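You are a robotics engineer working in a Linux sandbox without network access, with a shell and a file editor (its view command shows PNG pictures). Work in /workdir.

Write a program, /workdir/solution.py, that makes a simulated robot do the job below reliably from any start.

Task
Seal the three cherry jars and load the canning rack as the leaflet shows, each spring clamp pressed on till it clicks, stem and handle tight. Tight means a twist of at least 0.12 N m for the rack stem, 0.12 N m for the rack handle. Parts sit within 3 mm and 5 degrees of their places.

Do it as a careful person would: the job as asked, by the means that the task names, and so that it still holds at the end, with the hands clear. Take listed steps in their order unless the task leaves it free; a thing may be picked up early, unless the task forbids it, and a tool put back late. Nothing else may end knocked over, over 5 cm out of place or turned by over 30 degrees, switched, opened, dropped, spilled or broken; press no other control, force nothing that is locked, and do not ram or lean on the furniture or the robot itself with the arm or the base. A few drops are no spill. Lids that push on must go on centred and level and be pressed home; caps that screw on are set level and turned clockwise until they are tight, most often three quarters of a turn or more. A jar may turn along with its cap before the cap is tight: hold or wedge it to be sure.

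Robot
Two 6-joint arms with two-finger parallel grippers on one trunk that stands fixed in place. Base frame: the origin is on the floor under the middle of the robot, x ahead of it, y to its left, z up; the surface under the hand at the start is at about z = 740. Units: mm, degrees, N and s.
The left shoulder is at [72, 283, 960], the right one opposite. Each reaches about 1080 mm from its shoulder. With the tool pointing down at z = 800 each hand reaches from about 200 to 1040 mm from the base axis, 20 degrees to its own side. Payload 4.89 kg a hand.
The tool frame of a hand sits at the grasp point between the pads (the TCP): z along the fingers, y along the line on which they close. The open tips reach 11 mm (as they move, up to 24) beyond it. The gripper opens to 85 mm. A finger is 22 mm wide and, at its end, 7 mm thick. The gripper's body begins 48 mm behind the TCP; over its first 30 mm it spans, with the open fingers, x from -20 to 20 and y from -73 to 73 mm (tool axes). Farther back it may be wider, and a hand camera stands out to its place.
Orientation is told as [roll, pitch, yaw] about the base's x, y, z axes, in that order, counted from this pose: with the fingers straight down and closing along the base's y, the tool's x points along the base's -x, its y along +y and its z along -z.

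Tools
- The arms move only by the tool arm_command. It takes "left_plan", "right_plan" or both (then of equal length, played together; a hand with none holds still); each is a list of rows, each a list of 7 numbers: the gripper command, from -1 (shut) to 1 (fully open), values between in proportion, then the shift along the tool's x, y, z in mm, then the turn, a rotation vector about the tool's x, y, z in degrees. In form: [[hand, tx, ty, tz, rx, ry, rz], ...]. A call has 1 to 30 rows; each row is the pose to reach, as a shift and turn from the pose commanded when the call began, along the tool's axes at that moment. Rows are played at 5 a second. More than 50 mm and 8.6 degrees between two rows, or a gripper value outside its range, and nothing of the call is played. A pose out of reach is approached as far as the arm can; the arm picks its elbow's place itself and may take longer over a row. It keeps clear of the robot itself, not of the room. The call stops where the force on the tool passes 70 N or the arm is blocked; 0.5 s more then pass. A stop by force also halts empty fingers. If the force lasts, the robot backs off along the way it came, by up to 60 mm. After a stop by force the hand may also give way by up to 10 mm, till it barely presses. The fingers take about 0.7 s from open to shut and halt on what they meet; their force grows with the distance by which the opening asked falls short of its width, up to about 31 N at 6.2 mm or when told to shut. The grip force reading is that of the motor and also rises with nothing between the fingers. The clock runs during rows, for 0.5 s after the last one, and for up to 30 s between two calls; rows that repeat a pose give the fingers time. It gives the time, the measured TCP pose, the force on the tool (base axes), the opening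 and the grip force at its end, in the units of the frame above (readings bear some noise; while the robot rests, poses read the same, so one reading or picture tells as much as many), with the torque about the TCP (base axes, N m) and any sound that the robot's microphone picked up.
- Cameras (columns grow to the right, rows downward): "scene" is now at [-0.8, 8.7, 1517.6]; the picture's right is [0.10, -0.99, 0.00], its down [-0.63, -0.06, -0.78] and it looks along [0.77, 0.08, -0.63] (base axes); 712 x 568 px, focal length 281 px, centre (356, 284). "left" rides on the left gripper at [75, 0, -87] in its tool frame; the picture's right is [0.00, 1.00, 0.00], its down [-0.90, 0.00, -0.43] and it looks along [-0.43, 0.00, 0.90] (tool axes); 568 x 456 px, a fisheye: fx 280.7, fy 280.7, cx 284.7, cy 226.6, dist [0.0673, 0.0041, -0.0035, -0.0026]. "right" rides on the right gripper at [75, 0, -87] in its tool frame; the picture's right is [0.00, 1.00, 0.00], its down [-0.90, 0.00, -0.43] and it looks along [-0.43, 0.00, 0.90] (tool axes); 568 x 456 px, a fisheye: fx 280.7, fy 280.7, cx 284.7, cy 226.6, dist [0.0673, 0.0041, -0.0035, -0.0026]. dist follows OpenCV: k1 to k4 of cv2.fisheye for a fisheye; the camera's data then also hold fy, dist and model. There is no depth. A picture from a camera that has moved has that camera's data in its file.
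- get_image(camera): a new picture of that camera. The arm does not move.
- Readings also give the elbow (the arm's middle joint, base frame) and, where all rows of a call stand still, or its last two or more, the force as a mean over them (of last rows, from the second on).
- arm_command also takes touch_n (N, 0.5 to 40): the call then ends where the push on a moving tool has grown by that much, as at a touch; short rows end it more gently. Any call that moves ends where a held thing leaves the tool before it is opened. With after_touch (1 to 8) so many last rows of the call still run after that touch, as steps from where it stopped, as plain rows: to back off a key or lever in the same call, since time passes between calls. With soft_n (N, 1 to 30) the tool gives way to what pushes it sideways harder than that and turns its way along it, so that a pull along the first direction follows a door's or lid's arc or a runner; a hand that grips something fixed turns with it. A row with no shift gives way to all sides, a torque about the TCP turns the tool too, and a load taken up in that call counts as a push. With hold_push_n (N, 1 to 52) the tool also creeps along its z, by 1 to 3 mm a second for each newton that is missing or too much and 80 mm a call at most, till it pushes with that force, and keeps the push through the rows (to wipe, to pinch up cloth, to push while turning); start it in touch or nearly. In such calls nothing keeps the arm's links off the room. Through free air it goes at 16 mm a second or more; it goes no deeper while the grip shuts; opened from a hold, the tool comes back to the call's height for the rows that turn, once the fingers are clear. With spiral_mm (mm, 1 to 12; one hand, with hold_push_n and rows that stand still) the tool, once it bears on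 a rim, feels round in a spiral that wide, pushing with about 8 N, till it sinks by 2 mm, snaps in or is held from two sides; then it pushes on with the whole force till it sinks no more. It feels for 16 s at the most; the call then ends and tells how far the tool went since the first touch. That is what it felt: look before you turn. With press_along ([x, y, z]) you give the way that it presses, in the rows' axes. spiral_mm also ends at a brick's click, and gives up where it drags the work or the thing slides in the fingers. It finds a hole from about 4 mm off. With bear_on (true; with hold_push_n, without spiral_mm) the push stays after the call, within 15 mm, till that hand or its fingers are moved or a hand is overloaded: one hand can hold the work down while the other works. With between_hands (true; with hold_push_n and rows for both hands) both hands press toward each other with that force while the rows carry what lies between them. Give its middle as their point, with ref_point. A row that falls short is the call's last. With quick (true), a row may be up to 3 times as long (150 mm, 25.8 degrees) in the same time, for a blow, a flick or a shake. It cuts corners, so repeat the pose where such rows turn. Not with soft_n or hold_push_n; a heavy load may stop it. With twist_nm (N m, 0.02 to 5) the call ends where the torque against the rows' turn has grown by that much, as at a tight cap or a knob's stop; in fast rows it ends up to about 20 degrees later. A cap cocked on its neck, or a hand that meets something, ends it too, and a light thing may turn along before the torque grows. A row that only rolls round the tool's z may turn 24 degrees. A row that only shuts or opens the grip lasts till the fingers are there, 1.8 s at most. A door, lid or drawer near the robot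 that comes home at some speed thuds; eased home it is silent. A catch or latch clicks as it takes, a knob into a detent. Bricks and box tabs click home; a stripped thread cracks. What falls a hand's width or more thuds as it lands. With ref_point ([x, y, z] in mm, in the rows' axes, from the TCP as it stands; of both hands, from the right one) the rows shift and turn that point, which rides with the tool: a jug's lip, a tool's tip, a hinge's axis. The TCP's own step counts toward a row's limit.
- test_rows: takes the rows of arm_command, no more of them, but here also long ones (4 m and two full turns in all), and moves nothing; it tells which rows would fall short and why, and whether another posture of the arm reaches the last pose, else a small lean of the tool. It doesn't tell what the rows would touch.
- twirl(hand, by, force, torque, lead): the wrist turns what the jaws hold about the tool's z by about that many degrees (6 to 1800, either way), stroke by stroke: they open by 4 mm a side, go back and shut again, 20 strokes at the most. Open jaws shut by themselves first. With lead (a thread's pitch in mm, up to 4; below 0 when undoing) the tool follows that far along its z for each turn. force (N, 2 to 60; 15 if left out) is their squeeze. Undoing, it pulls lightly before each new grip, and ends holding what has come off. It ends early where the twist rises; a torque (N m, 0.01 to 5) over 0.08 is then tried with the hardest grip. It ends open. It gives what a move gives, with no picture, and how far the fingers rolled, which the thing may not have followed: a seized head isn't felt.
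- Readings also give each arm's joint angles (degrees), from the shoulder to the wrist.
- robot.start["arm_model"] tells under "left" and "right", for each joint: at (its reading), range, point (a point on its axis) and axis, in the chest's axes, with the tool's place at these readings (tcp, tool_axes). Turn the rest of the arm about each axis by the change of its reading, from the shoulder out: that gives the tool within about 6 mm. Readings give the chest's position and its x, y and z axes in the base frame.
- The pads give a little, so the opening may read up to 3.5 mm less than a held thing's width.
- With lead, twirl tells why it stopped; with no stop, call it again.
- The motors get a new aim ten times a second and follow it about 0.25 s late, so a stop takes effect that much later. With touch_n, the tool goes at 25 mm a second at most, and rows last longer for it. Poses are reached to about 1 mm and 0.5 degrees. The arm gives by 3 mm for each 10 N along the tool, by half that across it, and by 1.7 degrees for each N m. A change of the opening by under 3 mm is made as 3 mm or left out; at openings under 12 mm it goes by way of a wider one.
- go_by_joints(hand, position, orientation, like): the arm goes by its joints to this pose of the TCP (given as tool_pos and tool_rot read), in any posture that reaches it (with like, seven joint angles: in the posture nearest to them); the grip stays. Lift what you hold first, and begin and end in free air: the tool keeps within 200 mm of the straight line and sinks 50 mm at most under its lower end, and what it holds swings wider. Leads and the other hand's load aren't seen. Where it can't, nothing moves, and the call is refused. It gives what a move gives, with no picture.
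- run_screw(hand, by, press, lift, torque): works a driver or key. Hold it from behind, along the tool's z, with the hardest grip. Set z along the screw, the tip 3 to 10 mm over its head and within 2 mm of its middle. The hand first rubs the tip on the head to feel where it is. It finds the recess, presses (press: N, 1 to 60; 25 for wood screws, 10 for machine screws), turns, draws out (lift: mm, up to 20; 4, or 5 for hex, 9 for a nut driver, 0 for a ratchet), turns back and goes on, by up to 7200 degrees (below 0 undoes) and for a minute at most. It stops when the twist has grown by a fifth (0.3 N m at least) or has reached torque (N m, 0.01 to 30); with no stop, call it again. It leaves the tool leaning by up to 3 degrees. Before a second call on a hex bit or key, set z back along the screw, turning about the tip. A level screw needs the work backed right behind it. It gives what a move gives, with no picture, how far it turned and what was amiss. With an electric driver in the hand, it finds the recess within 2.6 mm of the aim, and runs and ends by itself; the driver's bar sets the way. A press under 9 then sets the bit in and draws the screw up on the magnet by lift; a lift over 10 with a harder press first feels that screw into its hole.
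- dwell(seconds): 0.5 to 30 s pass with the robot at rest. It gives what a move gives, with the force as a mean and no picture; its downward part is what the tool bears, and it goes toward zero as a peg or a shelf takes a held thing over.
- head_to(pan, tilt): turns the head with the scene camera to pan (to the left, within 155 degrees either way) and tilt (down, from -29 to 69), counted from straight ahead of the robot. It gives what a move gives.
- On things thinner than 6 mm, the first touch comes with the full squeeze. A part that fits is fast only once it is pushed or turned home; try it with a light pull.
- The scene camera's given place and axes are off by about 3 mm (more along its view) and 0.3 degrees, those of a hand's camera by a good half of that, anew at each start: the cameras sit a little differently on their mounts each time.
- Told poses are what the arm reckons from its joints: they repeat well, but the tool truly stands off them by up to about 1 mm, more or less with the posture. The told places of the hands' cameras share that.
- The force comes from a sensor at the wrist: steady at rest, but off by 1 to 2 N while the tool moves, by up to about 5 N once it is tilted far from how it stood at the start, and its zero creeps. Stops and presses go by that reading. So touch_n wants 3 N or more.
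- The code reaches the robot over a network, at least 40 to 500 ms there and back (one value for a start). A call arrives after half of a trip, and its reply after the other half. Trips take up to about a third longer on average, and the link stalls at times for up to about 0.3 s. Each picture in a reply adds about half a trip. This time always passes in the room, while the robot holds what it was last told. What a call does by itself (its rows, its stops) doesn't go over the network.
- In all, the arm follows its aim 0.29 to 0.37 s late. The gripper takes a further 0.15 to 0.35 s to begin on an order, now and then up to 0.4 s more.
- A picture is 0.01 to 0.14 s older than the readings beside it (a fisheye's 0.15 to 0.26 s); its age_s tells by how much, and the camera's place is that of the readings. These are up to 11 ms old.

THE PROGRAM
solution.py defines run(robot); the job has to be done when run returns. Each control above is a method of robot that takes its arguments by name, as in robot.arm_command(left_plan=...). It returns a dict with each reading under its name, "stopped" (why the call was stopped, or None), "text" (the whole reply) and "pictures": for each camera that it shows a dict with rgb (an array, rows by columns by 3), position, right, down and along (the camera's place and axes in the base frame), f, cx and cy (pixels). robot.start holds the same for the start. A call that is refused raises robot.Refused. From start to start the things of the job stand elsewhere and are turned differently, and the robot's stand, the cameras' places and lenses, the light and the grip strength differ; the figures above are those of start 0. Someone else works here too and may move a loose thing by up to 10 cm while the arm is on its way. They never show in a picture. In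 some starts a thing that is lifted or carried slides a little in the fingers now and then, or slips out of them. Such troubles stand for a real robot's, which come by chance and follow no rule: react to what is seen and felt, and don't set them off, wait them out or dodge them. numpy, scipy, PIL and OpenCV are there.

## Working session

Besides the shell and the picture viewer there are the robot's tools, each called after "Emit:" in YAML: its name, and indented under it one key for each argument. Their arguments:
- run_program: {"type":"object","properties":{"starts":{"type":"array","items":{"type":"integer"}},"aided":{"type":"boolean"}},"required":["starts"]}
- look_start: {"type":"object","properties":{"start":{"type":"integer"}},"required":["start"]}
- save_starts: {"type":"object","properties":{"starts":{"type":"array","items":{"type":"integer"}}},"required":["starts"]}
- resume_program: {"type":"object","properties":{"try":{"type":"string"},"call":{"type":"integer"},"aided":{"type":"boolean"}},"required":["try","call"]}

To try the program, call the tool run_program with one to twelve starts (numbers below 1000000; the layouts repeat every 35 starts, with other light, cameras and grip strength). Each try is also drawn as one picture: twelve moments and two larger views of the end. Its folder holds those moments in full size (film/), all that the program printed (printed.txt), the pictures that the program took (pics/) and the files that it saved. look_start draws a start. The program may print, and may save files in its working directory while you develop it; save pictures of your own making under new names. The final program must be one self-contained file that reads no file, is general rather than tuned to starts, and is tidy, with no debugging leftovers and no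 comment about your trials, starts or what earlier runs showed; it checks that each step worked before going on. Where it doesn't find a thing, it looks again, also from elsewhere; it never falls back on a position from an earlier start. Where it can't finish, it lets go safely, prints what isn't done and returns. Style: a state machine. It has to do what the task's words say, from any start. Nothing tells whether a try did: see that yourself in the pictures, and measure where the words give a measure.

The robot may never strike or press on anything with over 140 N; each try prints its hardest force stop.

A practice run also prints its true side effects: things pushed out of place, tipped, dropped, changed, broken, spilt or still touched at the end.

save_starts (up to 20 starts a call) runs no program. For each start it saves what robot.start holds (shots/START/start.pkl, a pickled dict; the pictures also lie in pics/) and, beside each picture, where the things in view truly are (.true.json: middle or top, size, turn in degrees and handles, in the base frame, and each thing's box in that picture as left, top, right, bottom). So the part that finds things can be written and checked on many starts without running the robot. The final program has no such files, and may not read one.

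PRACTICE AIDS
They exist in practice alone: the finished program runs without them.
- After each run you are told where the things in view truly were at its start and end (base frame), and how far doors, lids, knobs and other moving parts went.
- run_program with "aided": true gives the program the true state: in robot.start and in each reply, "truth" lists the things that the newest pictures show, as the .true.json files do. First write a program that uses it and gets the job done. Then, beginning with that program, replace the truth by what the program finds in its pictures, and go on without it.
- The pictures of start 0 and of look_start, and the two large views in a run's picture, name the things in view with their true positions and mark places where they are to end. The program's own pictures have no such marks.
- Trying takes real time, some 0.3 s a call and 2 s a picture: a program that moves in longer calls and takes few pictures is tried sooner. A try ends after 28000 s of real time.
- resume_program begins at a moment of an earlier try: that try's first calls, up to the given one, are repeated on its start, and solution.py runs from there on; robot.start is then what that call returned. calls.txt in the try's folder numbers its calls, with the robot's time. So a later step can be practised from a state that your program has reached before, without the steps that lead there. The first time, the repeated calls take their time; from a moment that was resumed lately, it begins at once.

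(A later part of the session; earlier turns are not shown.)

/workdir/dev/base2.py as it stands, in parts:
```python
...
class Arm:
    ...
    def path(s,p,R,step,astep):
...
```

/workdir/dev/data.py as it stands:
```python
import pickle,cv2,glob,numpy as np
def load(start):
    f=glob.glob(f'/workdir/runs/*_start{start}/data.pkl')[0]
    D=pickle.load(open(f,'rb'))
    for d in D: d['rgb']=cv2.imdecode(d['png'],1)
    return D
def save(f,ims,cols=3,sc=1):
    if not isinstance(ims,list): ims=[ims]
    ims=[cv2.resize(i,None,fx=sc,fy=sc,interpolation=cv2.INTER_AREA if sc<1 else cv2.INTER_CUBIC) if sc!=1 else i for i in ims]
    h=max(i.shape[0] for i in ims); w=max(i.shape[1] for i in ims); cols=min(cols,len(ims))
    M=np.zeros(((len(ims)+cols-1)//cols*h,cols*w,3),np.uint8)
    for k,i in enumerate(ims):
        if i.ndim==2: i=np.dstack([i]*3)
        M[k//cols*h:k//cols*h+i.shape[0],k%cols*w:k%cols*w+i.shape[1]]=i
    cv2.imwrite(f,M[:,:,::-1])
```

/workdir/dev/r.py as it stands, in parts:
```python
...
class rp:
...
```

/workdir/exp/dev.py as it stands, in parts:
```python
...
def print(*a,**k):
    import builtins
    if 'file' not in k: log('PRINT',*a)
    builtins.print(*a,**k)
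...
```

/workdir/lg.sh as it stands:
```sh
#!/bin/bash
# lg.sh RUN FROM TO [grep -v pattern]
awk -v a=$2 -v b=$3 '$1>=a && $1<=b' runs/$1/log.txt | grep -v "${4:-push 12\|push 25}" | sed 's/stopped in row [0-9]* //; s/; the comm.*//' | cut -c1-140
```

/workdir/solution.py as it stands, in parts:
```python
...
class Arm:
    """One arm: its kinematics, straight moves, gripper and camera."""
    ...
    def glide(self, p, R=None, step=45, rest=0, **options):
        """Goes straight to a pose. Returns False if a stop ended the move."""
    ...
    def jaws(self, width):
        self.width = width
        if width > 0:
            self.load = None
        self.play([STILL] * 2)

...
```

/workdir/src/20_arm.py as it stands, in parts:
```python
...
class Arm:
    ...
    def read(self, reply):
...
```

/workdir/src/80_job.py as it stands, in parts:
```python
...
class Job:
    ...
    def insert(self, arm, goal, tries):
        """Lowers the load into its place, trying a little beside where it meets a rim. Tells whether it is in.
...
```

```bash
cd /workdir && cat src/70_bench.py
```

```text
# --------------------------------------------------------------------------- looking and handling

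STOCK = {'left': {JAR: 3, RING: 3, LID: 3}, 'right': {WHEEL: 1, HANDLE: 1, STEM: 1, CLAMP: 3}}
SWEEPS = (250, 0, 0), (200, 50, -50), (200, -20, 60)    # the camera's distance, and a shift of the views
HOVER = 65


class Bench:
    """What is known of the things on the table, and the moves that look at them and handle them."""

    def __init__(self, robot):
        self.arms = self.left, self.right = Arm(robot, 'left'), Arm(robot, 'right')
        self.active = None
        self.boards, self.rack = [], None
        self.loose = []         # parts that are not in their places
        self.mounted = []       # parts in their places, in the rack's frame
        self.sweeps = Counter()
        self.in_doubt = set()   # arms on whose side things are no longer where they were seen

    # ---- what stands where

    def on_rack(self, kind=None):
        return [part.carried_by(self.rack.p, self.rack.R) for part in self.mounted if kind in (None, part.kind)]

    def note_mounted(self, part):
        """Notes a part as being on the rack, in place of what was known of it."""
        part = part.within(self.rack.p, self.rack.R)
        same = [k for k, other in enumerate(self.mounted) if other.kind is part.kind and apart(other.p, part.p) < 25]
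        if same:
            self.mounted[same[0]] = part
        else:
            self.mounted.append(part)

    def relief(self, without=None):
        things = self.loose + ([self.rack] + self.on_rack() if self.rack else [])
        carried = {arm.load.kind for arm in self.arms if arm.load} & {RACK}
        return Relief(self.boards, [thing for thing in things if thing is not without and thing.kind not in carried])

    def free_place(self, candidates, radius):
        """The first of some places on the bare table with enough room round it, or else the roomiest."""
        taken = np.vstack([thing.place(thing.kind.skin) for thing in self.loose + self.boards + [self.rack]
                           if thing is not self.rack or radius < 100])
        return max(candidates, key=lambda place: min(radius, np.linalg.norm((taken - place)[:, :2], axis=1).min()))

    def spare_place(self, arm):
        """A place in front of an arm's board where a part can be put down and taken anew."""
        board = self.boards[arm is self.right]
        return self.free_place([board.p + vec(-x, y * arm.sign, 0) for x in (255, 290) for y in (0, 60, 120, -50)], 99)

    # ---- moving

    def use(self, arm):
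        """Makes room for an arm by parking the other."""
        for other in self.arms:
            if other is not arm and self.active is not arm:
                self.park(other)
        self.active = arm

    def park(self, arm):
        self.travel(arm, vec(420, 460 * arm.sign, 1000), tool_axes(0))

    def travel(self, arm, p, R, rest=0):
        """Goes to a pose, or as near over it as is free, high enough to clear all on the way."""
        relief = self.relief()
        poses = [(arm.p, arm.R)] + arm.line((arm.p, arm.R), (p, R), 15)
        shiftable = [thing for thing in self.loose if thing.kind is not STEM and any(apart(thing.p, q) < 220 for q, _ in poses)]
        floor = max([BOARD_TOP] + [thing.place(thing.kind.skin)[:, 2].max() for thing in shiftable]) + 10
        lowest, level = 0, 0
        for q, Q in poses:
            points = carried_points(arm, q, Q)
            lowest = q[2] + 14 - relief.headroom(points, 14)
            level = max(level, lowest, q[2] + floor - points[:, 2].min())
        p = at_height(p, max(p[2], lowest))
        if level > arm.p[2] + 2:
            arm.move(at_height(arm.p, level))
        if level > p[2] + 2:
            arm.move(at_height(p, level), R)
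        arm.move(p, R, rest=rest)

    # ---- looking

    def look(self, arm, point, distance=170, yaw=None):
        self.use(arm)
        self.travel(arm, *view_pose(arm, point, self.relief(), distance, yaw), rest=2)
        return arm.picture()

    def sweep(self, arm):
        """Pictures of an arm's side of the table, taken from other places each time."""
        distance, ahead, outward = SWEEPS[self.sweeps[arm] % len(SWEEPS)]
        self.sweeps[arm] += 1
        self.use(arm)
        arm.jaws(OPEN)
        xs = 470, 590, 710, 830, 930
        outer, inner = (470, 250) if arm is self.left else (-290, -70)
        points = [vec(x, outer, TABLE) for x in xs] + [vec(x, inner, TABLE) for x in xs[::-1]]
        return [self.look(arm, point + vec(ahead, outward * arm.sign, 0), distance, 0) for point in points]

    def take_stock(self, pictures):
        """Finds all the parts on one arm's side that are not yet on the rack."""
        stock = STOCK[pictures[0].arm.side]
        self.in_doubt.discard(pictures[0].arm)
        self.loose = [thing for thing in self.loose if thing.kind not in stock or apart(thing.middle, self.rack.p) < 100]
        for kind, count in stock.items():
            missing = count - sum(thing.kind is kind for thing in self.mounted + self.loose)
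            if missing > 0:
                self.loose += find(kind, missing, pictures, self.boards, self.loose + [self.rack])

    def follow_rack(self, pictures, guess=None):
        """Brings the rack's pose up to date, and tells whether the pictures allowed that."""
        rack = fit_rack(pictures, guess or self.rack)
        if rack:
            self.rack = posed(RACK, at_height(rack.p, PLATE_TOP), self.rack.yaw + wrap(rack.yaw - self.rack.yaw, 120))
        return rack is not None

    def locate_rack(self, arm):
        """Finds the rack where it last was, or else round about. Returns the pictures that show it."""
        pictures = [self.look(arm, self.rack.p, 210)]
        if self.follow_rack(pictures):
            return pictures
        for offsets in ([], [(-70, 0), (70, 0)], [(0, -90), (0, 90)]):
            pictures += [self.look(arm, self.rack.p + vec(x, y, 0), 280) for x, y in offsets]
            if self.follow_rack(pictures, spot_rack(pictures, self.rack.p - 240, self.rack.p + 240)):
                return pictures
        raise Failed('the rack is not to be seen')

    def calibrate(self, arm):
        """Finds how a hand's camera sits on its mount, from views of the rack's holes."""
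        self.locate_rack(arm)
        views = (-150, 170), (-80, 200), (0, 150), (70, 200), (140, 160)
        pictures = [self.look(arm, self.rack.p + 25 * heading(2 * yaw), distance, yaw) for yaw, distance in views]
        if not fit_rack(pictures, self.rack, calibrate=True):
            raise Failed(f'the {arm.side} camera does not make out the rack')

    def inspect(self, arm, kind, skip):
        """Looks closely at a part of a kind, skipping some of the handiest, and searches anew if it is gone."""
        for _ in range(7):
            known = [thing for thing in self.loose if thing.kind is kind]
            if not known or arm in self.in_doubt:
                self.take_stock(self.sweep(arm))
                continue
            known.sort(key=lambda thing: apart(thing.p, self.rack.p) + 200 * (thing.p[0] > self.boards[0].p[0] - 220))
            thing = known[0 if apart(known[0].middle, self.rack.p) < 100 else skip % len(known)]
            self.use(arm)
            if arm.width != OPEN:
                arm.jaws(OPEN)
            picture = self.look(arm, thing.middle, 190 if kind in (JAR, STEM, WHEEL) else 160)
            seen = self.look_anew(thing, [picture])
            if seen:
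                return seen, picture
            self.in_doubt.add(arm)
        raise Failed(f'no {kind.name} is to be found')

    def look_anew(self, thing, pictures):
        """Brings a loose thing's pose up to date. None if the newest picture does not show it there."""
        seen = max(refit(thing, pictures, self.boards, 8), examine(thing.kind, thing.middle, thing.yaw, pictures, self.boards),
                   key=score_of)
        self.loose.remove(thing)
        if agreement(seen, pictures[-1:]) < 0.85 * thing.kind.least_score:
            return None
        self.loose.append(seen)
        return seen

    # ---- taking and putting down

    def plan(self, arm, thing, goals, lean):
        """A grip that brings a thing to one of the goals, or else nearer to that: upright, or to where there is room.

        Returns the grip, and the thing's own direction that is then to point up on the table (None for the goals).
        """
        relief = self.relief(without=thing)
        options = grips(arm, thing, relief)
        if thing.tilt < 4 or thing.kind in (STEM, RING):
            for grip in options:
                if grip.hold.mounts and lean_at(grip.load, goals[0]) <= lean and best_goal(arm, grip.load, grip.hold, goals, relief):
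                    return grip, None
        place = self.spare_place(arm)
        for upright in (True, False):
            ways = [(grip, up) for grip in options for up in ([Z] if upright else sideways(grip.load))]
            leans = [angle_between(grip.load.R @ up, -Z) for grip, up in ways]
            for k in np.argsort([grip.cost + 0.5 * lean for (grip, _), lean in zip(ways, leans)]):
                grip, up = ways[k]
                if leans[k] < 58 and best_goal(arm, grip.load, grip.hold, stood_on(grip.load, place, up), relief):
                    return grip, up
        raise Failed(f'there is no room to take the {thing.kind.name}')

    def fetch(self, arm, kind, goals, lean, skip):
        """Takes a part so that it can go to one of the goals, putting it down and taking it anew if need be."""
        for _ in range(6):
            thing, picture = self.inspect(arm, kind, skip)
            pictures, skip = [picture], 0
            grip, up = self.plan(arm, thing, goals, lean)
            for _ in range(3):
                arm.jaws(grip.hold.opening)
                self.travel(arm, grip.p + HOVER * Z, grip.R, rest=2)
                pictures.append(arm.picture())
                thing = self.look_anew(thing, pictures)
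                if thing is None:
                    raise Failed(f'the {kind.name} is no longer where it was')
                last, (grip, up) = grip, self.plan(arm, thing, goals, lean)
                if grip.hold is last.hold and apart(grip.p, last.p) < 8 and angle_apart(grip.R, last.R) < 20:
                    break
            self.grasp(arm, grip)
            self.loose.remove(thing)
            if up is None:
                return
            self.put_aside(arm, up)
        raise Failed(f'the {kind.name} cannot be taken the right way')

    def grasp(self, arm, grip):
        """Comes straight down on a grip, shuts the fingers and lifts the thing off."""
        thing = grip.load.carried_by(grip.p, grip.R)
        name = thing.kind.name
        if arm.width != grip.hold.opening:
            arm.jaws(grip.hold.opening)
        arm.move(at_height(grip.p, arm.p[2]), grip.R)
        if arm.feel_down(grip.p + 12 * Z, grip.R, 5, 5):
            raise Failed(f'the fingers met something on their way to the {name}')
        arm.line_up(grip.p + 12 * Z, grip.R, 0.5)
        flat = thing.kind is RING and thing.p[2] < surface(self.boards, thing.p) + 3
        if arm.feel_down(grip.p - 4 * flat * Z, grip.R, 2, 3.5) and arm.p[2] > grip.p[2] + 2:
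            raise Failed(f'the fingers met something beside the {name}')
        arm.jaws(0)
        if not max(1, grip.hold.width - 4.5) < arm.opening < grip.hold.width + 5:
            raise Failed(f'the fingers did not close on the {name}')
        arm.load, arm.hold = thing.within(arm.p, arm.R), grip.hold
        arm.load.p[1] = grip.load.p[1]
        arm.move(arm.p + 30 * Z, step=6)

    def touch_down(self, arm, goals, play=12):
        """Brings the load down to one of some poses on the table until it touches, at most `play` too early."""
        goal = best_goal(arm, arm.load, arm.hold, goals, self.relief())
        if goal is None:
            raise Failed(f'there is no room to put the {arm.load.kind.name} down')
        p, R = tool_for(arm.load, goal)
        self.travel(arm, p + (play + 10) * Z, R)
        if arm.feel_down(p + play * Z, R, 5, 5) or not arm.feel_down(p - 8 * Z, R, 2, 3.5):
            raise Failed(f'the {arm.load.kind.name} does not meet the table where it should')
        return goal

    def put_aside(self, arm, up):
        """Puts the load down with this direction of its own pointing up; the stem goes back into its socket."""
        if arm.load.kind is STEM:
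            goal = self.touch_down(arm, stood_on(arm.load, self.boards[1].place(SOCKET_AT), Z), 60)
        else:
            goal = self.touch_down(arm, stood_on(arm.load, self.spare_place(arm), up))
        self.release(arm)
        self.loose.append(goal)

    def measure_stem(self, arm):
        """Finds how the stem hangs in the fingers: how low by touching the table, and how slanted by a picture."""
        goal = self.touch_down(arm, stood_on(arm.load, self.spare_place(arm), Z), 35)
        stem = Thing(BARE_STEM, at_height(goal.p, TABLE), goal.R).within(arm.p, arm.R)
        arm.move(arm.p + 25 * Z, step=10, rest=2)
        stem, pictures, closing = stem.carried_by(arm.p, arm.R), [arm.picture()], arm.R[:, 1]
        axes = np.column_stack([np.cross(closing, Z), closing, Z])
        seen = max((fit(stem.moved(shift * axes[:, 0], turn(closing, slant)), pictures, (4, 0.3, 0.1, 1, 6, 1), 8, axes)
                    for shift in (-6, 0, 6) for slant in (-20, -10, 0, 10, 20)), key=score_of)
        arm.load = Thing(STEM, seen.p, seen.R).within(arm.p, arm.R)

    def release(self, arm):
        arm.jaws(arm.hold.opening)
        arm.move(arm.p + 20 * Z, step=10)
        arm.move(arm.p + (HOVER - 20) * Z, rest=2)


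def sideways(load):
    """A load's own directions that may point up when it lies on its side."""
    if load.kind is CLAMP:
        return [Y, -Y]
    up = unit(np.cross(Z, load.R[1]))
    return [up, -up] if load.kind in (JAR, HANDLE) else []
```

```bash
cd /workdir && cat src/80_job.py; cat exp/dev.py; cat exp/x_skip.py; cat dev/r.py
```

```text
# --------------------------------------------------------------------------- the job

class State(Enum):
    SURVEY = 'finding the things on the table'
    RACK = 'setting the rack within reach'
    CAMERAS = 'checking the cameras'
    STEM = 'setting the stem on the rack'
    STEM_TIGHT = 'screwing the stem tight'
    JARS = 'seating the jars'
    RINGS = 'laying the rings on'
    LIDS = 'putting the lids on'
    CLAMP = 'setting the clamps on'
    CLICK = 'pressing the clamps home'
    WHEEL = 'putting the wheel on'
    HANDLE = 'setting the handle on'
    HANDLE_TIGHT = 'screwing the handle tight'
    CHECK = 'checking the loaded rack'
    DONE = 'done'


@dataclass
class Fitting:
    """How a part goes into its place."""
    height: float       # of its foot over the rack's plate as it is let go
    rim: float          # how much higher it stops when it misses
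    yaws: range         # how it may be turned on the rack
    peg: bool = False   # whether it must be felt to go onto a thread, rather than finding its own way
    lean: float = 21    # how far the hand may lean


FITTINGS = {STEM: Fitting(10.5, 6.5, range(0, 360, 20), peg=True, lean=56),
            JAR: Fitting(0, 11.5, range(0, 360, 15)),
            RING: Fitting(66, 7.5, range(1)),
            LID: Fitting(68, 6, range(0, 360, 15)),
            CLAMP: Fitting(57, 21, range(90, 360, 180)),
            WHEEL: Fitting(91.5, 21.5, range(30, 360, 60), peg=True),
            HANDLE: Fitting(108, 5, range(0, 360, 20), peg=True, lean=1)}
SCREWED_HEIGHTS = {STEM: 5, HANDLE: 103.5}
# Where a part that meets a rim is tried next: along the pads, and across them.
FEELING_ROUND = 1.15 * np.array([(0, 0), (1, 0), (-1, 0), (0, 1), (0, -1), (2, 0), (-2, 0), (1, 1), (-1, -1), (1, -1),
                                 (-1, 1), (3, 0), (-3, 0), (0, 2), (0, -2), (2, 1), (-2, -1), (2, -1), (-2, 1)])
TIGHT = 0.3     # N m
TRIES = 6       # for each single step


class Job:
    """The state machine: each state does one step, checks it, and names the state that follows."""

    def __init__(self, robot):
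        self.robot, self.bench = robot, Bench(robot)
        self.state, self.failures = State.SURVEY, Counter()
        self.clamps_home = self.clicks_before = 0
        self.steps = {State.SURVEY: self.survey, State.RACK: self.bring_rack, State.CAMERAS: self.check_cameras,
                      State.STEM: self.set_stem, State.STEM_TIGHT: self.screw_stem, State.JARS: self.seat_jar,
                      State.RINGS: self.lay_ring, State.LIDS: self.put_lid, State.CLAMP: self.set_clamp,
                      State.CLICK: self.press_clamp, State.WHEEL: self.put_wheel, State.HANDLE: self.set_handle,
                      State.HANDLE_TIGHT: self.screw_handle, State.CHECK: self.check}

    def run(self):
        while self.state is not State.DONE and self.failures[self.step] < TRIES:
            step = self.step
            if not self.attempt(self.advance):
                self.failures[step] += 1
                self.recover()
        if self.state is not State.DONE:
            states = list(State)
            print('Not done:', ', '.join(state.value for state in states[states.index(self.state):-1]))
        for arm in self.bench.arms:
            self.attempt(self.bench.park, arm)

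    @property
    def step(self):
        return self.state, len(self.bench.mounted)

    def advance(self):
        self.state = self.steps[self.state]()

    def attempt(self, action, *arguments):
        try:
            action(*arguments)
        except (Failed, self.robot.Refused) as trouble:
            print(f'While {self.state.value}: {trouble}.')
            return False
        return True

    def recover(self):
        """Puts down whatever the working hand holds, and lifts the hand clear."""
        arm = self.bench.active
        if arm is not None:
            self.bench.in_doubt.add(arm)
            if not (arm.load and arm.load.kind is not RACK and self.attempt(self.put_back, arm)):
                self.attempt(self.let_go, arm)

    def put_back(self, arm):
        arm.move(arm.p + 30 * Z, step=10)
        ups = [Z] + sideways(arm.load)
        self.bench.put_aside(arm, min(ups, key=lambda up: angle_between(arm.load.R @ up, -Z) - 25 * up[2]))

    def let_go(self, arm):
        """Lowers the load onto whatever is under it, opens the fingers if they hold anything, and goes up."""
        if arm.load:
            arm.feel_down(arm.p + (TABLE - 5 - arm.held.place(arm.load.kind.skin)[:, 2].min()) * Z, arm.R, 4, 5)
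        if arm.width == 0 and arm.opening > 1:
            arm.jaws(min(OPEN, max(arm.opening + 10, 13)))
        arm.load = None
        arm.move(arm.p + 50 * Z, step=12)

    # ---- states

    def survey(self):
        bench = self.bench
        sides = [bench.sweep(arm) for arm in (bench.right, bench.left)]
        pictures = sides[0] + sides[1]
        boards = spot_boards(pictures)
        rack = spot_rack(pictures, (450, -250), (1050, 350))
        if not boards or not rack:
            raise Failed('the boards or the rack are not to be seen')
        bench.boards, bench.rack = boards, rack
        for side in sides:
            bench.take_stock(side)
        return State.RACK

    def bring_rack(self):
        """Sets the rack where both hands can stand upright over it, with one seat straight ahead."""
        bench = self.bench
        arm = min(bench.arms, key=lambda arm: apart(arm.base, bench.rack.p))
        bench.locate_rack(arm)
        middle = (bench.boards[0].p + bench.boards[1].p) / 2
        place = bench.free_place([middle + vec(-x, y, 0) for x in (220, 255, 290) for y in (0, -30, 30, -60, 60)], 150)
        goals = [posed(RACK, at_height(place, PLATE_TOP), yaw) for yaw in (0, 120, 240)]
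        if apart(bench.rack.p, place) < 25 and abs(wrap(bench.rack.yaw, 120)) < 8:
            return State.CAMERAS
        relief = bench.relief(without=bench.rack)
        usable = (grip for grip in grips(arm, bench.rack, relief) if best_goal(arm, grip.load, grip.hold, goals, relief))
        grip = next(usable, None)
        if grip is None:
            raise Failed('there is no room to take the rack')
        arm.jaws(grip.hold.opening)
        bench.travel(arm, grip.p + HOVER * Z, grip.R, rest=2)
        before = bench.rack
        if not bench.follow_rack([arm.picture()]):
            raise Failed('the rack is no longer where it was')
        grip.p += bench.rack.p - before.p
        bench.grasp(arm, grip)
        bench.rack = bench.touch_down(arm, goals)
        bench.release(arm)
        return State.RACK

    def check_cameras(self):
        for arm in self.bench.arms:
            self.bench.calibrate(arm)
        return State.STEM

    def set_stem(self):
        self.mount(self.bench.right, STEM)
        return State.STEM_TIGHT

    def screw_stem(self):
        return State.JARS if self.screw(self.bench.right, STEM, 60) else State.STEM

    def seat_jar(self):
        return State.RINGS if self.mount(self.bench.left, JAR) == 3 else State.JARS

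    def lay_ring(self):
        return State.LIDS if self.mount(self.bench.left, RING) == 3 else State.RINGS

    def put_lid(self):
        return State.CLAMP if self.mount(self.bench.left, LID) == 3 else State.LIDS

    def set_clamp(self):
        self.clicks_before = self.bench.right.clicks
        self.mount(self.bench.right, CLAMP)
        return State.CLICK

    def press_clamp(self):
        """Presses the newest clamp down with shut fingers until it clicks; one that will not is set on anew."""
        bench, arm = self.bench, self.bench.right
        if len(bench.on_rack(CLAMP)) == self.clamps_home:
            return State.CLAMP
        if arm.clicks == self.clicks_before:
            if self.failures[self.step]:
                self.confirm(arm, [], anew=self.failures[self.step] % 2 == 0)
            self.press(arm, bench.on_rack(CLAMP)[-1])
        self.clamps_home += 1
        return State.WHEEL if self.clamps_home == 3 else State.CLAMP

    def put_wheel(self):
        self.mount(self.bench.right, WHEEL)
        return State.HANDLE

    def set_handle(self):
        self.mount(self.bench.right, HANDLE)
        return State.HANDLE_TIGHT

    def screw_handle(self):
        return State.CHECK if self.screw(self.bench.right, HANDLE, 36) else State.HANDLE

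    def check(self):
        bench = self.bench
        pictures = bench.locate_rack(bench.right)
        wheel, = bench.on_rack(WHEEL)
        seen = fit(wheel, pictures, (1, 1, 1, 1, 1, 10), 8)
        if abs(wrap(seen.yaw - wheel.yaw, 60)) > 5:
            print('Not done: the wheel has turned along with the handle.')
        return State.DONE

    # ---- fitting parts

    def goals(self, kind):
        """The poses that the next part of a kind may have: on the stem, in a seat, or on that seat's jar."""
        bench, fitting = self.bench, FITTINGS[kind]
        seat = len(bench.on_rack(kind))
        place = bench.rack.p if fitting.peg else bench.rack.place(SEATS[seat]) if kind is JAR else bench.on_rack(JAR)[seat].p
        outward = 120 * seat if kind is RING else 0
        return [Thing(kind, at_height(place, PLATE_TOP + fitting.height), bench.rack.R @ turn(Z, outward + yaw))
                for yaw in fitting.yaws]

    def mount(self, arm, kind):
        """Fetches a part, lowers it into its place, lets go, and sees that it sits there. Returns how many do."""
        bench = self.bench
        bench.fetch(arm, kind, self.goals(kind), FITTINGS[kind].lean, self.failures[self.step])
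        for tries in (5, len(FEELING_ROUND), len(FEELING_ROUND))[:3 if kind is STEM else 2]:
            goal = self.aim(arm, kind)
            if self.insert(arm, goal, tries):
                bench.release(arm)
                bench.note_mounted(goal)
                self.confirm(arm, [arm.picture()])
                return len(bench.on_rack(kind))
            arm.move(arm.p + 35 * Z, step=12)
            if kind is STEM:
                bench.measure_stem(arm)
        raise Failed(f'the {kind.name} does not go into its place')

    def aim(self, arm, kind):
        """Brings the load over its place, and returns that place as the camera sees it from there."""
        bench = self.bench
        for _ in range(2):
            pictures = bench.locate_rack(arm)
            goals = self.goals(kind)
            goal = best_goal(arm, arm.load, arm.hold, goals, bench.relief())
            if goal is None:
                raise Failed(f'there is no room to fit the {kind.name}')
            p, R = tool_for(arm.load, goal)
            bench.travel(arm, p + (FITTINGS[kind].rim + (32 if kind is STEM else 18)) * Z, R, rest=2)
            pictures.append(arm.picture())
            if hole_pixels(pictures[-1], bench.rack)[0] and bench.follow_rack(pictures):
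                break
        if kind in (RING, LID, CLAMP):
            bench.note_mounted(fit(bench.on_rack(JAR)[len(bench.on_rack(kind))], pictures, (1, 1, 0.05, 0.1, 0.1, 0.1), 4))
        return self.goals(kind)[goals.index(goal)]

    def insert(self, arm, goal, tries):
        """Lowers the load into its place, trying a little beside where it meets a rim. Tells whether it is in.

        A part that has slid in the fingers touches early everywhere, but still least early in its place.
        """
        fitting = FITTINGS[goal.kind]
        p, R = tool_for(arm.load, goal)
        places = p + FEELING_ROUND[:tries] @ np.array([np.cross(R[:, 1], Z), R[:, 1]])
        arm.move(at_height(p, arm.p[2]), R)
        if arm.feel_down(p + (fitting.rim + 11) * Z, R, 5, 5):
            return False
        gaps = []
        for place in places:
            gaps.append(self.probe(arm, place, R, fitting.rim))
            if gaps[-1] is None or gaps[-1] < fitting.rim / 2:
                return gaps[-1] is not None
            if np.ptp(gaps) > 0.6 * fitting.rim:
                break
        if fitting.peg and np.ptp(gaps) <= 0.6 * fitting.rim:
            return False
        gap = gaps[-1] if gaps[-1] < min(gaps) + 1 else self.probe(arm, places[np.argmin(gaps)], R, fitting.rim)
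        return gap is not None and gap < min(gaps) + 2

    def probe(self, arm, p, R, rim):
        """Lowers the tool onto a pose from clear above the rim. Returns how early it touched, or None if it did not."""
        if arm.p[2] < p[2] + rim + 8:
            arm.move(at_height(arm.p, min(arm.p[2] + rim + 3, p[2] + rim + 11)), step=10)
        arm.line_up(at_height(p, arm.p[2]), R)
        return arm.p[2] - p[2] if arm.feel_down(p - 5 * Z, R) else None

    def confirm(self, arm, pictures, anew=False):
        """Sees that the newest part sits in its place. One that does not, or is to be set anew, counts as loose again."""
        bench = self.bench
        pictures = pictures + [bench.look(arm, bench.on_rack()[-1].middle)]
        if not bench.follow_rack(pictures):
            pictures = bench.locate_rack(arm)
        part = bench.on_rack()[-1]
        seated = fit(part, pictures, (1, 1, 1, 0.1, 0.1, 3), 4)
        askew = [part.moved(4 * Z, turn(heading(angle), 12)) for angle in range(0, 360, 90)]
        seen = max((fit(guess, pictures, (5, 5, 5, 10, 10, 10), 8) for guess in [part] + askew), key=score_of)
        turned = abs(wrap(seen.yaw - part.yaw)) > 4 and part.kind in (RING, CLAMP, WHEEL)
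        astray = np.linalg.norm(seen.middle - part.middle) > 4 or seen.tilt > 7 or turned
        if max(seen.score, seated.score) < 0.85 * part.kind.least_score:
            bench.mounted.pop()
            raise Failed(f'the {part.kind.name} is not in its place')
        if anew or astray and (turned or seen.score > 1.15 * seated.score):
            bench.mounted.pop()
            bench.loose.append(seen)
            raise Failed(f'the {part.kind.name} does not sit right')
        if part.kind is CLAMP:
            bench.note_mounted(part.moved(0.5 * at_height(seated.p - part.p, 0)))

    def press(self, arm, clamp):
        arm.jaws(0)
        R = min((tool_axes(clamp.yaw + angle) for angle in (0, 180)), key=lambda R: abs(arm.roll(clamp.p, R)))
        p = clamp.place(30.5 * Z) + tip_reach(0) * Z
        self.bench.travel(arm, p, R)
        arm.line_up(at_height(p, arm.p[2]), R, 0.6)
        if not arm.feel_down(p - 6 * Z, R):
            raise Failed('the fingers do not find the clamp')
        for force in (36, 51):
            if arm.clicks == self.clicks_before:
                arm.press(force)
        arm.move(arm.p + 40 * Z, step=10)
        if arm.clicks == self.clicks_before:
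            raise Failed('the clamp does not click')

    def screw(self, arm, kind, period):
        """Turns a part clockwise, stroke by stroke, until it is tight. False if it is no longer in its place."""
        bench = self.bench
        if not bench.on_rack(kind):
            return False
        if self.failures[self.step]:
            self.confirm(arm, [])
        part, = bench.on_rack(kind)
        hold = kind.holds[0]
        p = part.place(vec(*hold.point)) + (tip_reach(hold.width) - hold.depths[0]) * Z
        yaw, turned = part.yaw, 0
        arm.jaws(hold.opening)
        for stroke in range(12):
            start = min((tool_axes(yaw + angle) for angle in range(0, 360, period)),
                        key=lambda R: (arm.roll(p, R) + 166) % 360)
            if stroke == 0:
                bench.travel(arm, p, start)
                if arm.feel_down(p, start, 4, 5):
                    raise Failed(f'the fingers met something on their way to the {kind.name}')
            else:
                arm.move(p, start)
            arm.line_up(p, start, 0.5)
            arm.jaws(0)
            if abs(arm.opening - hold.width) > 4:
                raise Failed(f'the fingers did not close on the {kind.name}')
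            if kind is STEM and arm.opening > hold.width + 1.2:
                yaw += 21
            else:
                roll = arm.roll(arm.p, arm.R)
                arm.play([(np.zeros(3), angle * Z) for angle in np.linspace(0, 160 - roll, 23)[1:]],
                         hold_push_n=12, twist_nm=0.15)
                turned += arm.roll(arm.p, arm.R) - roll
                if ('torque' in arm.stopped or turned > 1700) and self.tighten(arm):
                    arm.hold = hold
                    bench.release(arm)
                    bench.note_mounted(Thing(kind, at_height(part.p, PLATE_TOP + SCREWED_HEIGHTS[kind]), part.R))
                    return True
                yaw = bearing(-arm.R[:, 0])
            arm.jaws(hold.opening)
        raise Failed(f'the {kind.name} does not get tight')

    def tighten(self, arm):
        """Turns slowly on, pressing down so that the rack stays put. Tells whether the twist has grown tight."""
        for _ in range(12):
            arm.play([STILL] * 2 + [(np.zeros(3), 0.8 * Z)] * 3, hold_push_n=20)
            if arm.moment[2] > TIGHT:
                return True
        return False


def run(robot):
    Job(robot).run()


# ---- development logging
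import pickle as _pk, time as _tm, traceback as _tb
np.set_printoptions(precision=1,suppress=True,linewidth=220)
class _D: calls=0; t=0; truth={}; pics=[]; f=None; job=None
def log(*a):
    if _D.f is None: _D.f=open('log.txt','w')
    print('%4d'%_D.calls,*[round(x,2) if isinstance(x,float) else x for x in a],file=_D.f,flush=True)
class _Spy:
    def __init__(s,r): s._r=r; s.start=r.start; s.Refused=r.Refused
    def __getattr__(s,n):
        def f(**k):
            r=getattr(s._r,n)(**k); _D.calls+=1; _D.t=r.get('time',_D.t); _D.last=r
            if 'heard' in r.get('text',''): log('  HEARD',r['text'].split('heard')[1][:60].split('\n')[0])
            if r.get('stopped') and 'as much as was asked' not in r['stopped']: log('  STOP',r['stopped'][:80])
            return r
        return f
def _d(t): return 'None' if t is None else '%s %s t%.0f y%.0f s%.2f'%(t.kind.name,t.p,t.tilt,t.yaw,t.score)
def _wrap(cls,name,after=None,before=None):
    old=getattr(cls,name)
    def new(*a,**k):
        if before: before(*a,**k)
        r=old(*a,**k)
        if after: after(r,*a,**k)
        return r
    setattr(cls,name,new)
def _pic(r,arm):
    d=dict(_D.last['pictures'][arm.side]); d.pop('rgb'); r.n=len(_D.pics); _D.P=r
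    _D.pics.append(dict(data=d,side=arm.side,p=arm.p,R=arm.R,opening=arm.opening,lens=arm.lens,call=_D.calls,truth=_D.last.get('truth'),
        png=cv2.imencode('.jpg',r.rgb,[cv2.IMWRITE_JPEG_QUALITY,97,cv2.IMWRITE_JPEG_SAMPLING_FACTOR,cv2.IMWRITE_JPEG_SAMPLING_FACTOR_444])[1],
        held=arm.load and (arm.load.kind.name,arm.held.p,arm.held.R)))
_wrap(Arm,'picture',_pic)
_wrap(Bench,'take_stock',lambda r,b,P:log('stock',' '.join('%s%d'%(t.kind.name[:2],t.score*100) for t in b.loose if t.kind in STOCK[P[0].arm.side])))
_wrap(Bench,'calibrate',lambda r,b,a:log('lens',a.side,a.lens[:3],a.lens[3:]*10))
_wrap(Bench,'look_anew',lambda r,b,t,P:log(' seen #%d'%P[-1].n,_d(r) if r else 'NOT '+_d(t)))
_wrap(Bench,'grasp',lambda r,b,a,g:log(' grasped op %.1f'%a.opening,'err',a.p-g.p),lambda b,a,g:log('GRASP',g.load.kind.name,'hold',[h is g.hold for h in g.load.kind.holds].index(True),'lean %.0f cost %.0f roll %.0f'%(angle_between(g.R[:,2],-Z),g.cost,a.roll(g.p,g.R))))
_wrap(Bench,'release',None,lambda b,a:log(' release',_d(a.held) if a.load else a.p,'lean %.0f'%angle_between(a.R[:,2],-Z),'F',a.force))
_wrap(Arm,'feel_down',lambda r,a,p,*x:r and log('  touch',a.held.p if a.load else a.p,'short %.1f'%(a.p[2]-p[2])))
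def _conf(self,arm,pictures,anew=False):
    global fit
    old=fit; F=[]
    def f(*a,**k): F.append(old(*a,**k)); return F[-1]
    fit=f; part=self.bench.mounted[-1]
    try: return _conf0(self,arm,pictures,anew)
    finally:
        fit=old
        if F:
            g=part.carried_by(self.bench.rack.p,self.bench.rack.R); r=max(F[1:],key=score_of)
            log(' confirm #%d'%(len(_D.pics)-1),g.kind.name,'seated %.2f'%F[0].score,F[0].p-g.p,'free %.2f'%r.score,r.middle-g.middle,'t%.0f dyaw %.0f'%(r.tilt,wrap(r.yaw-g.yaw)),'rack',self.bench.rack.p[:2],'%.0f'%self.bench.rack.yaw)
_conf0=Job.confirm; Job.confirm=_conf
_wrap(Job,'insert',lambda r,j,a,g,t:r or log(' insert FAILED'),lambda j,a,g,t:log('INSERT #%d'%(len(_D.pics)-1),_d(g),'jar',[m for m in j.bench.mounted if m.kind is JAR][len(j.bench.on_rack(g.kind))].p[:2]-SEATS[len(j.bench.on_rack(g.kind))][:2] if g.kind in(RING,LID,CLAMP) else ''))
_wrap(Job,'probe',lambda r,j,a,p,R,rim:log('  probe gap',r,'off',(a.p-p)[:2]))
_wrap(Bench,'measure_stem',lambda r,b,a:log(' measured',_d(a.held)))
_wrap(Job,'check',lambda r,j:log(' check',_d(fit(j.bench.on_rack(WHEEL)[0],[_D.P],(1,1,1,1,1,10),8)),'want',_d(j.bench.on_rack(WHEEL)[0])))
def _play(r,a,poses,**o):
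    if 'hold_push_n' in o: log('  push',o['hold_push_n'],'rows',len(poses),a.p,'roll %.0f'%a.roll(a.p,a.R),'F',a.force,'M',np.round(a.moment*100),'op %.1f'%a.opening)
_wrap(Arm,'play',_play)
def print(*a,**k):
    import builtins
    if 'file' not in k: log('PRINT',*a)
    builtins.print(*a,**k)
_K={k.name:k for k in(JAR,RING,LID,CLAMP,WHEEL,HANDLE,STEM,RACK)}; _CK={}
def _ck(job,st):
    b=job.bench; e=lambda L:[(t.kind.name,t.p,t.R) for t in L]
    _CK[_D.calls]=dict(state=st.name,boards=e(b.boards),rack=b.rack and e([b.rack]),loose=e(b.loose),mounted=e(b.mounted),lens=[a.lens for a in b.arms],width=[a.width for a in b.arms],active=b.active and b.active.side,
        doubt=[a.side for a in b.in_doubt],clamps_home=job.clamps_home)
    _pk.dump(_CK,open('ck.pkl','wb')); log('==',st.name,'t %.0f'%_D.t)
RESUME=None
def run(robot):
    job=_D.job=Job(_Spy(robot))
    for st,f in list(job.steps.items()): job.steps[st]=lambda st=st,f=f:(_ck(job,st),f())[1]
    if RESUME:
        import glob; c=_pk.load(open(glob.glob('/workdir/runs/%s/ck.pkl'%RESUME[0])[0],'rb'))[RESUME[1]]; b=job.bench; u=lambda L:[Thing(_K[n],p,R) for n,p,R in L]
        b.boards=[Thing(k,p,R) for k,(n,p,R) in zip((BOARD,PARTS_BOARD),c['boards'])]; b.rack=u(c['rack'])[0]; b.loose=u(c['loose']); b.mounted=u(c['mounted'])
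        for a,l,w in zip(b.arms,c['lens'],c['width']):
            a.lens,a.width=l,w
            if a.side==c['active']: b.active=a
            if a.side in c.get('doubt',()): b.in_doubt.add(a)
        job.clamps_home=c.get('clamps_home',3); job.state=State[c['state']]; _D.calls=RESUME[1]
    try: job.run()
    finally:
        log('END t %.0f pics %d cpu %.0f'%(_D.t,len(_D.pics),_tm.process_time())); _pk.dump(_D.pics,open('pics.pkl','wb'))

def _ringtest(self):
    b=self.bench; arm=b.left
    if self.failures[self.step]>2: return State.WHEEL
    goals=[Thing(RING,at_height(b.rack.place(SEATS[0]),813),b.rack.R)]
    for k in range(3):
        b.fetch(arm,RING,goals,21,0)
        b.look(arm,b.spare_place(arm))
        b.put_aside(arm,Z)
        b.loose=[t for t in b.loose if t.kind is not RING or t is b.loose[-1]]
    return State.WHEEL
Job.seat_jar=_ringtest
import glob,types,time,pickle,os,sys
for f in sorted(glob.glob('/workdir/src/[1-7]*.py')): exec(compile(open(f).read(),f,'exec'))
from data import save
np.set_printoptions(precision=1,suppress=True,linewidth=200)
K={k.name:k for k in(JAR,RING,LID,CLAMP,WHEEL,HANDLE,STEM,RACK)}
def fake_arm(side,p=None,R=None,opening=85):
    a=Arm.__new__(Arm); a.side=side; a.sign=1 if side=='left' else -1; a.base=vec(60,420*a.sign,960); a.lens=np.zeros(6)
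    a.load=a.hold=None; a.p=vec(700,-200,900) if p is None else p; a.R=tool_axes(0) if R is None else R; a.opening=a.width=opening; return a
class rp:
    def __init__(s,run): s.D=pickle.load(open(glob.glob('/workdir/runs/%s/pics.pkl'%run)[0],'rb'))
    def __len__(s): return len(s.D)
    def __getitem__(s,n):
        d=s.D[n]; a=fake_arm(d['side'],d['p'],d['R'],d['opening']); a.lens=d['lens']
        P=Picture(dict(d['data'],rgb=cv2.imdecode(d['png'],1)),a); P.truth=d['truth']; P.call=d['call']; P.n=n
        P.held=d['held'] and Thing(K[d['held'][0]],*d['held'][1:]); return P
def ck(run,call=None):
    C=pickle.load(open(glob.glob('/workdir/runs/%s/ck.pkl'%run)[0],'rb')); c=C[max(k for k in C if call is None or k<=call)]
    u=lambda L:[Thing(K[n],p,R) for n,p,R,*_ in L]
    b=Bench.__new__(Bench); b.arms=b.left,b.right=fake_arm('left'),fake_arm('right')
    b.boards=[Thing(k,p,R) for k,(n,p,R,*_) in zip((BOARD,PARTS_BOARD),c['boards'])]; b.rack=c['rack'] and u(c['rack'])[0]; b.loose=u(c['loose']); b.mounted=u(c['mounted']); return b
def overlay(thing,p,half=50,size=200,draw=True,more=()):
    uv=p.project(thing.middle); h=half*p.focal[0]/np.linalg.norm(thing.middle-p.position); k=size/2/h
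    im=cv2.warpAffine(p.rgb,np.array([[1/k,0,uv[0]-h],[0,1/k,uv[1]-h]]),(size,size),flags=cv2.INTER_CUBIC|cv2.WARP_INVERSE_MAP)
    for t in [thing,*more]:
      c=edge_candidates(t,p,3) if draw else None
      if c:
        g=(c[3]*np.exp(-.5*(c[2]/c[4])**2)).max(1)
        for q,v in zip((p.project(c[0])-uv+h)*k,g): cv2.circle(im,(int(round(q[0])),int(round(q[1]))),1 if size>260 else 0,(0,255,0) if v>.3 else (0,80,255),-1)
    cv2.putText(im,'#%d %.2f t%d'%(getattr(p,'n',0),thing.score,thing.tilt),(2,11),0,.4,(255,0,255),1)
    return im
def d_(t): return 'None' if t is None else '%s %s t%.0f y%.0f s%.2f'%(t.kind.name,t.p,t.tilt,t.yaw,t.score)
```

```bash
cd /workdir && ls runs | tail -8; ./lg.sh 024_start19 150 215 | head -60; sed -n 175,195p runs/024_start19/calls.txt | cut -c1-260
```

```text
023_start19
023_start6
024_start16
024_start19
024_start22
024_start25
024_start4
024_start6
 150   STOP (right hand): the torque grew by the amount asked
 151   push 20 rows 5 [604.4  58.8 834.2] roll 85 F [-3.4 -4.  19.1] M [-9. 18. 17.] op 20.0
 152   push 20 rows 5 [604.4  58.9 834.2] roll 86 F [-3.5 -3.9 18.8] M [-13.  17.  17.] op 20.0
 153   push 20 rows 5 [604.4  58.9 834.2] roll 86 F [-3.5 -4.4 21. ] M [-10.  26.  18.] op 20.0
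 154   push 20 rows 5 [604.4  58.9 834.2] roll 88 F [-3.3 -4.  18.9] M [-11.  19.  19.] op 20.0
 155   push 20 rows 5 [604.4  58.9 834.2] roll 88 F [-3.9 -4.3 20.8] M [-11.  21.  19.] op 20.0
 156   push 20 rows 5 [604.3  58.9 834.2] roll 89 F [-3.2 -4.  18.7] M [-10.  21.  20.] op 20.0
 157   push 20 rows 5 [604.4  59.  834.2] roll 90 F [-3.4 -4.5 20.8] M [-6. 26. 20.] op 20.0
 158   push 20 rows 5 [604.3  59.  834.1] roll 90 F [-2.9 -4.1 18.7] M [-8. 26. 21.] op 20.0
 159   push 20 rows 5 [604.4  59.  834.1] roll 91 F [-2.7 -4.1 18.6] M [-7. 28. 20.] op 20.0
 160   push 20 rows 5 [604.4  59.  834.1] roll 92 F [-3.6 -4.1 20.8] M [-12.  25.  20.] op 20.0
 161   push 20 rows 5 [604.4  59.1 834.1] roll 93 F [-3.5 -3.7 18.4] M [-11.  19.  22.] op 20.0
 162   push 20 rows 5 [604.4  59.1 834.1] roll 94 F [-3.8 -3.9 20.8] M [-14.  22.  20.] op 20.0
 167   STOP (right hand): the torque grew by the amount asked
 168   push 20 rows 5 [605.5  58.2 835. ] roll -145 F [-3.9 -3.6 20.7] M [-8. 26. -1.] op 20.0
 169   push 20 rows 5 [605.5  58.2 835. ] roll -145 F [-3.5 -3.4 18.7] M [-8. 23. 20.] op 20.0
 170   push 20 rows 5 [605.4  58.2 835. ] roll -144 F [-3.9 -3.6 20.6] M [-10.  24.  21.] op 20.0
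 171   push 20 rows 5 [605.4  58.1 835. ] roll -143 F [-4.  -3.8 20.2] M [-7. 18. 45.] op 20.0
 171  release [605.4  58.1 835. ] lean 0 F [-4.  -3.8 20.2]
 174 == JARS t 330
 181  seen #41 ring [725.  354.9 756. ] t0 y180 s0.63
 186  seen #42 ring [724.9 354.9 756. ] t0 y180 s0.67
 186 GRASP ring hold 0 lean 0 cost 16 roll 7
 190 PRINT While seating the jars: the fingers did not close on the ring.
 191   STOP (left hand): the held thing left the tool
 191 PRINT While seating the jars: the left arm was stopped: (left hand): the held thing left the tool
 191 == JARS t 360
 215 stock ja54 ja51 ja50 ri70 ri57 ri56 li70 li68 li68
175 330.5 s arm_command
176 335.2 s arm_command
177 337.1 s arm_command
178 339.0 s arm_command
179 341.7 s arm_command
180 343.0 s arm_command
181 343.1 s get_image
182 345.8 s arm_command
183 346.8 s arm_command
184 348.4 s arm_command
185 349.7 s arm_command
186 349.8 s get_image
187 352.3 s arm_command
188 355.2 s arm_command
189 357.3 s arm_command
190 358.8 s arm_command
191 359.8 s arm_command
192 361.9 s arm_command
193 363.0 s arm_command
194 364.7 s arm_command
195 364.8 s get_image
```

```bash
cd /workdir && grep -n "ring" runs/024_start19/log.txt | head -30; grep -n "ring" runs/024_start16/log.txt | head; grep -n "ring" runs/024_start6/log.txt | head; cat > /tmp/a.py <<'E'
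import sys; sys.path.insert(0,'/workdir/dev')
exec(open('/workdir/dev/r.py').read())
ims=[]
for run,n in (('024_start19',42),('024_start19',41)):
    P=rp(run)[n]; print(P.tool_p,[ (t['name'],t.get('middle'),t.get('turn')) for t in P.truth if 'ring' in t['name']])
    ims.append(P.rgb)
save('/workdir/v/a.png',ims,2)
E
python3 /tmp/a.py
```

```text
50: 181  seen #41 ring [725.  354.9 756. ] t0 y180 s0.63
51: 186  seen #42 ring [724.9 354.9 756. ] t0 y180 s0.67
52: 186 GRASP ring hold 0 lean 0 cost 16 roll 7
53: 190 PRINT While seating the jars: the fingers did not close on the ring.
58: 218  seen #53 ring [725.3 354.4 756. ] t0 y177 s0.62
59: 223  seen #54 ring [725.2 354.4 756. ] t0 y177 s0.67
60: 223 GRASP ring hold 0 lean 0 cost 16 roll 9
61: 227 PRINT While seating the jars: the fingers did not close on the ring.
64: 253  seen #65 ring [725.8 354.7 756. ] t0 y178 s0.62
65: 258  seen #66 ring [725.8 354.7 756. ] t0 y178 s0.67
66: 258 GRASP ring hold 0 lean 0 cost 16 roll 9
67: 270 PRINT While seating the jars: the fingers did not close on the ring.
56: 214  seen #41 ring [724.3 304.9 756. ] t0 y180 s0.61
57: 219  seen #42 ring [724.2 304.9 756. ] t0 y-180 s0.65
58: 219 GRASP ring hold 0 lean 0 cost 20 roll 2
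60: 228 PRINT While seating the jars: there is no room to put the ring down.
61: 229 PRINT While seating the jars: there is no room to put the ring down.
65: 258  seen #54 ring [663.5 304.6 746.3] t10 y180 s0.63
66: 258 PRINT While seating the jars: there is no room to take the ring.
69: 283  seen #65 ring [663.4 304.5 746.2] t10 y180 s0.63
70: 283 PRINT While seating the jars: there is no room to take the ring.
49: 201  seen #41 ring [723.  346.1 756. ] t0 y180 s0.65
50: 206  seen #42 ring [723.  346.1 756. ] t0 y180 s0.69
51: 206 GRASP ring hold 0 lean 0 cost 12 roll 6
53: 215 PRINT While seating the jars: there is no room to put the ring down.
54: 216 PRINT While seating the jars: there is no room to put the ring down.
58: 246  seen #54 ring [662.2 345.1 746.2] t10 y180 s0.67
59: 246 PRINT While seating the jars: there is no room to take the ring.
62: 271  seen #65 ring [662.1 344.7 746.1] t10 y180 s0.67
63: 271 PRINT While seating the jars: there is no room to take the ring.
[681.5 355.  846.2] [('rubber ring', None, None), ('rubber ring', None, None), ('rubber ring', None, None), ('spring clamp', None, None), ('spring clamp', None, None), ('spring clamp', None, None)]
[777.2 354.9 829.1] [('rubber ring', None, None), ('rubber ring', None, None), ('rubber ring', None, None), ('spring clamp', None, None), ('spring clamp', None, None), ('spring clamp', None, None)]
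```

View /workdir/v/a.png

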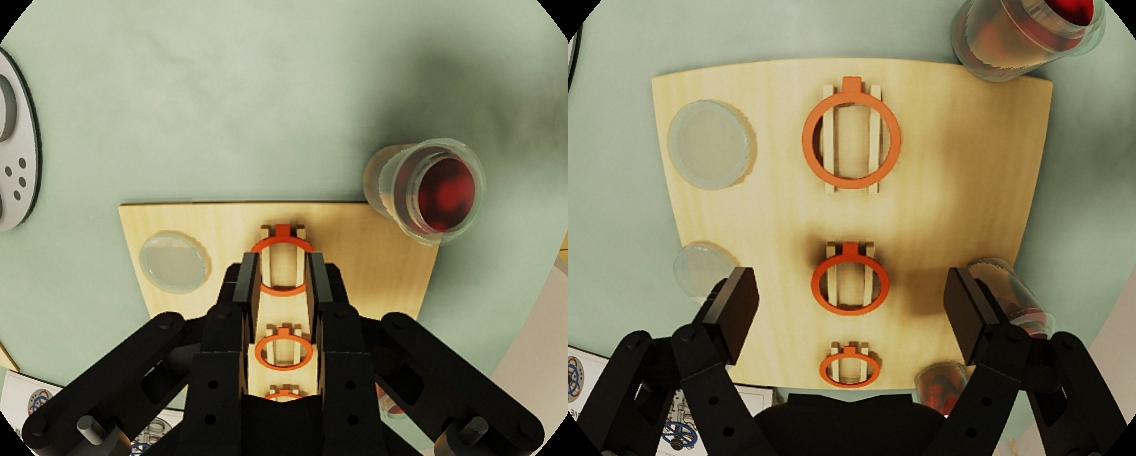

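```bash
cd /workdir && cat > exp/x_ring.py <<'E'
def run(robot):
    np.set_printoptions(precision=1,suppress=True,linewidth=220)
    a=Arm(robot,'left'); a.width=22
    def tr(r): return [(np.round(t['middle'],1),t.get('turn')) if 'middle' in t else t for t in r.get('truth',[]) if 'rubber' in t['name']][:3]
    def pic(tag):
        r=robot.get_image(camera='left'); cv2.imwrite(tag+'.png',r['pictures']['left']['rgb'][...,::-1]); print(tag,a.p,'op',a.opening,a.squeeze,a.force,a.stopped[:50],str(tr(r))[:400])
    pic('a0')
    for w in (13,9,6,0):
        a.jaws(w); pic('w%d'%w)
    a.glide(a.p+20*Z,step=5); pic('up')
E
cat src/1* src/2* src/3* exp/x_ring.py > solution.py
```

```text
(no output)
```

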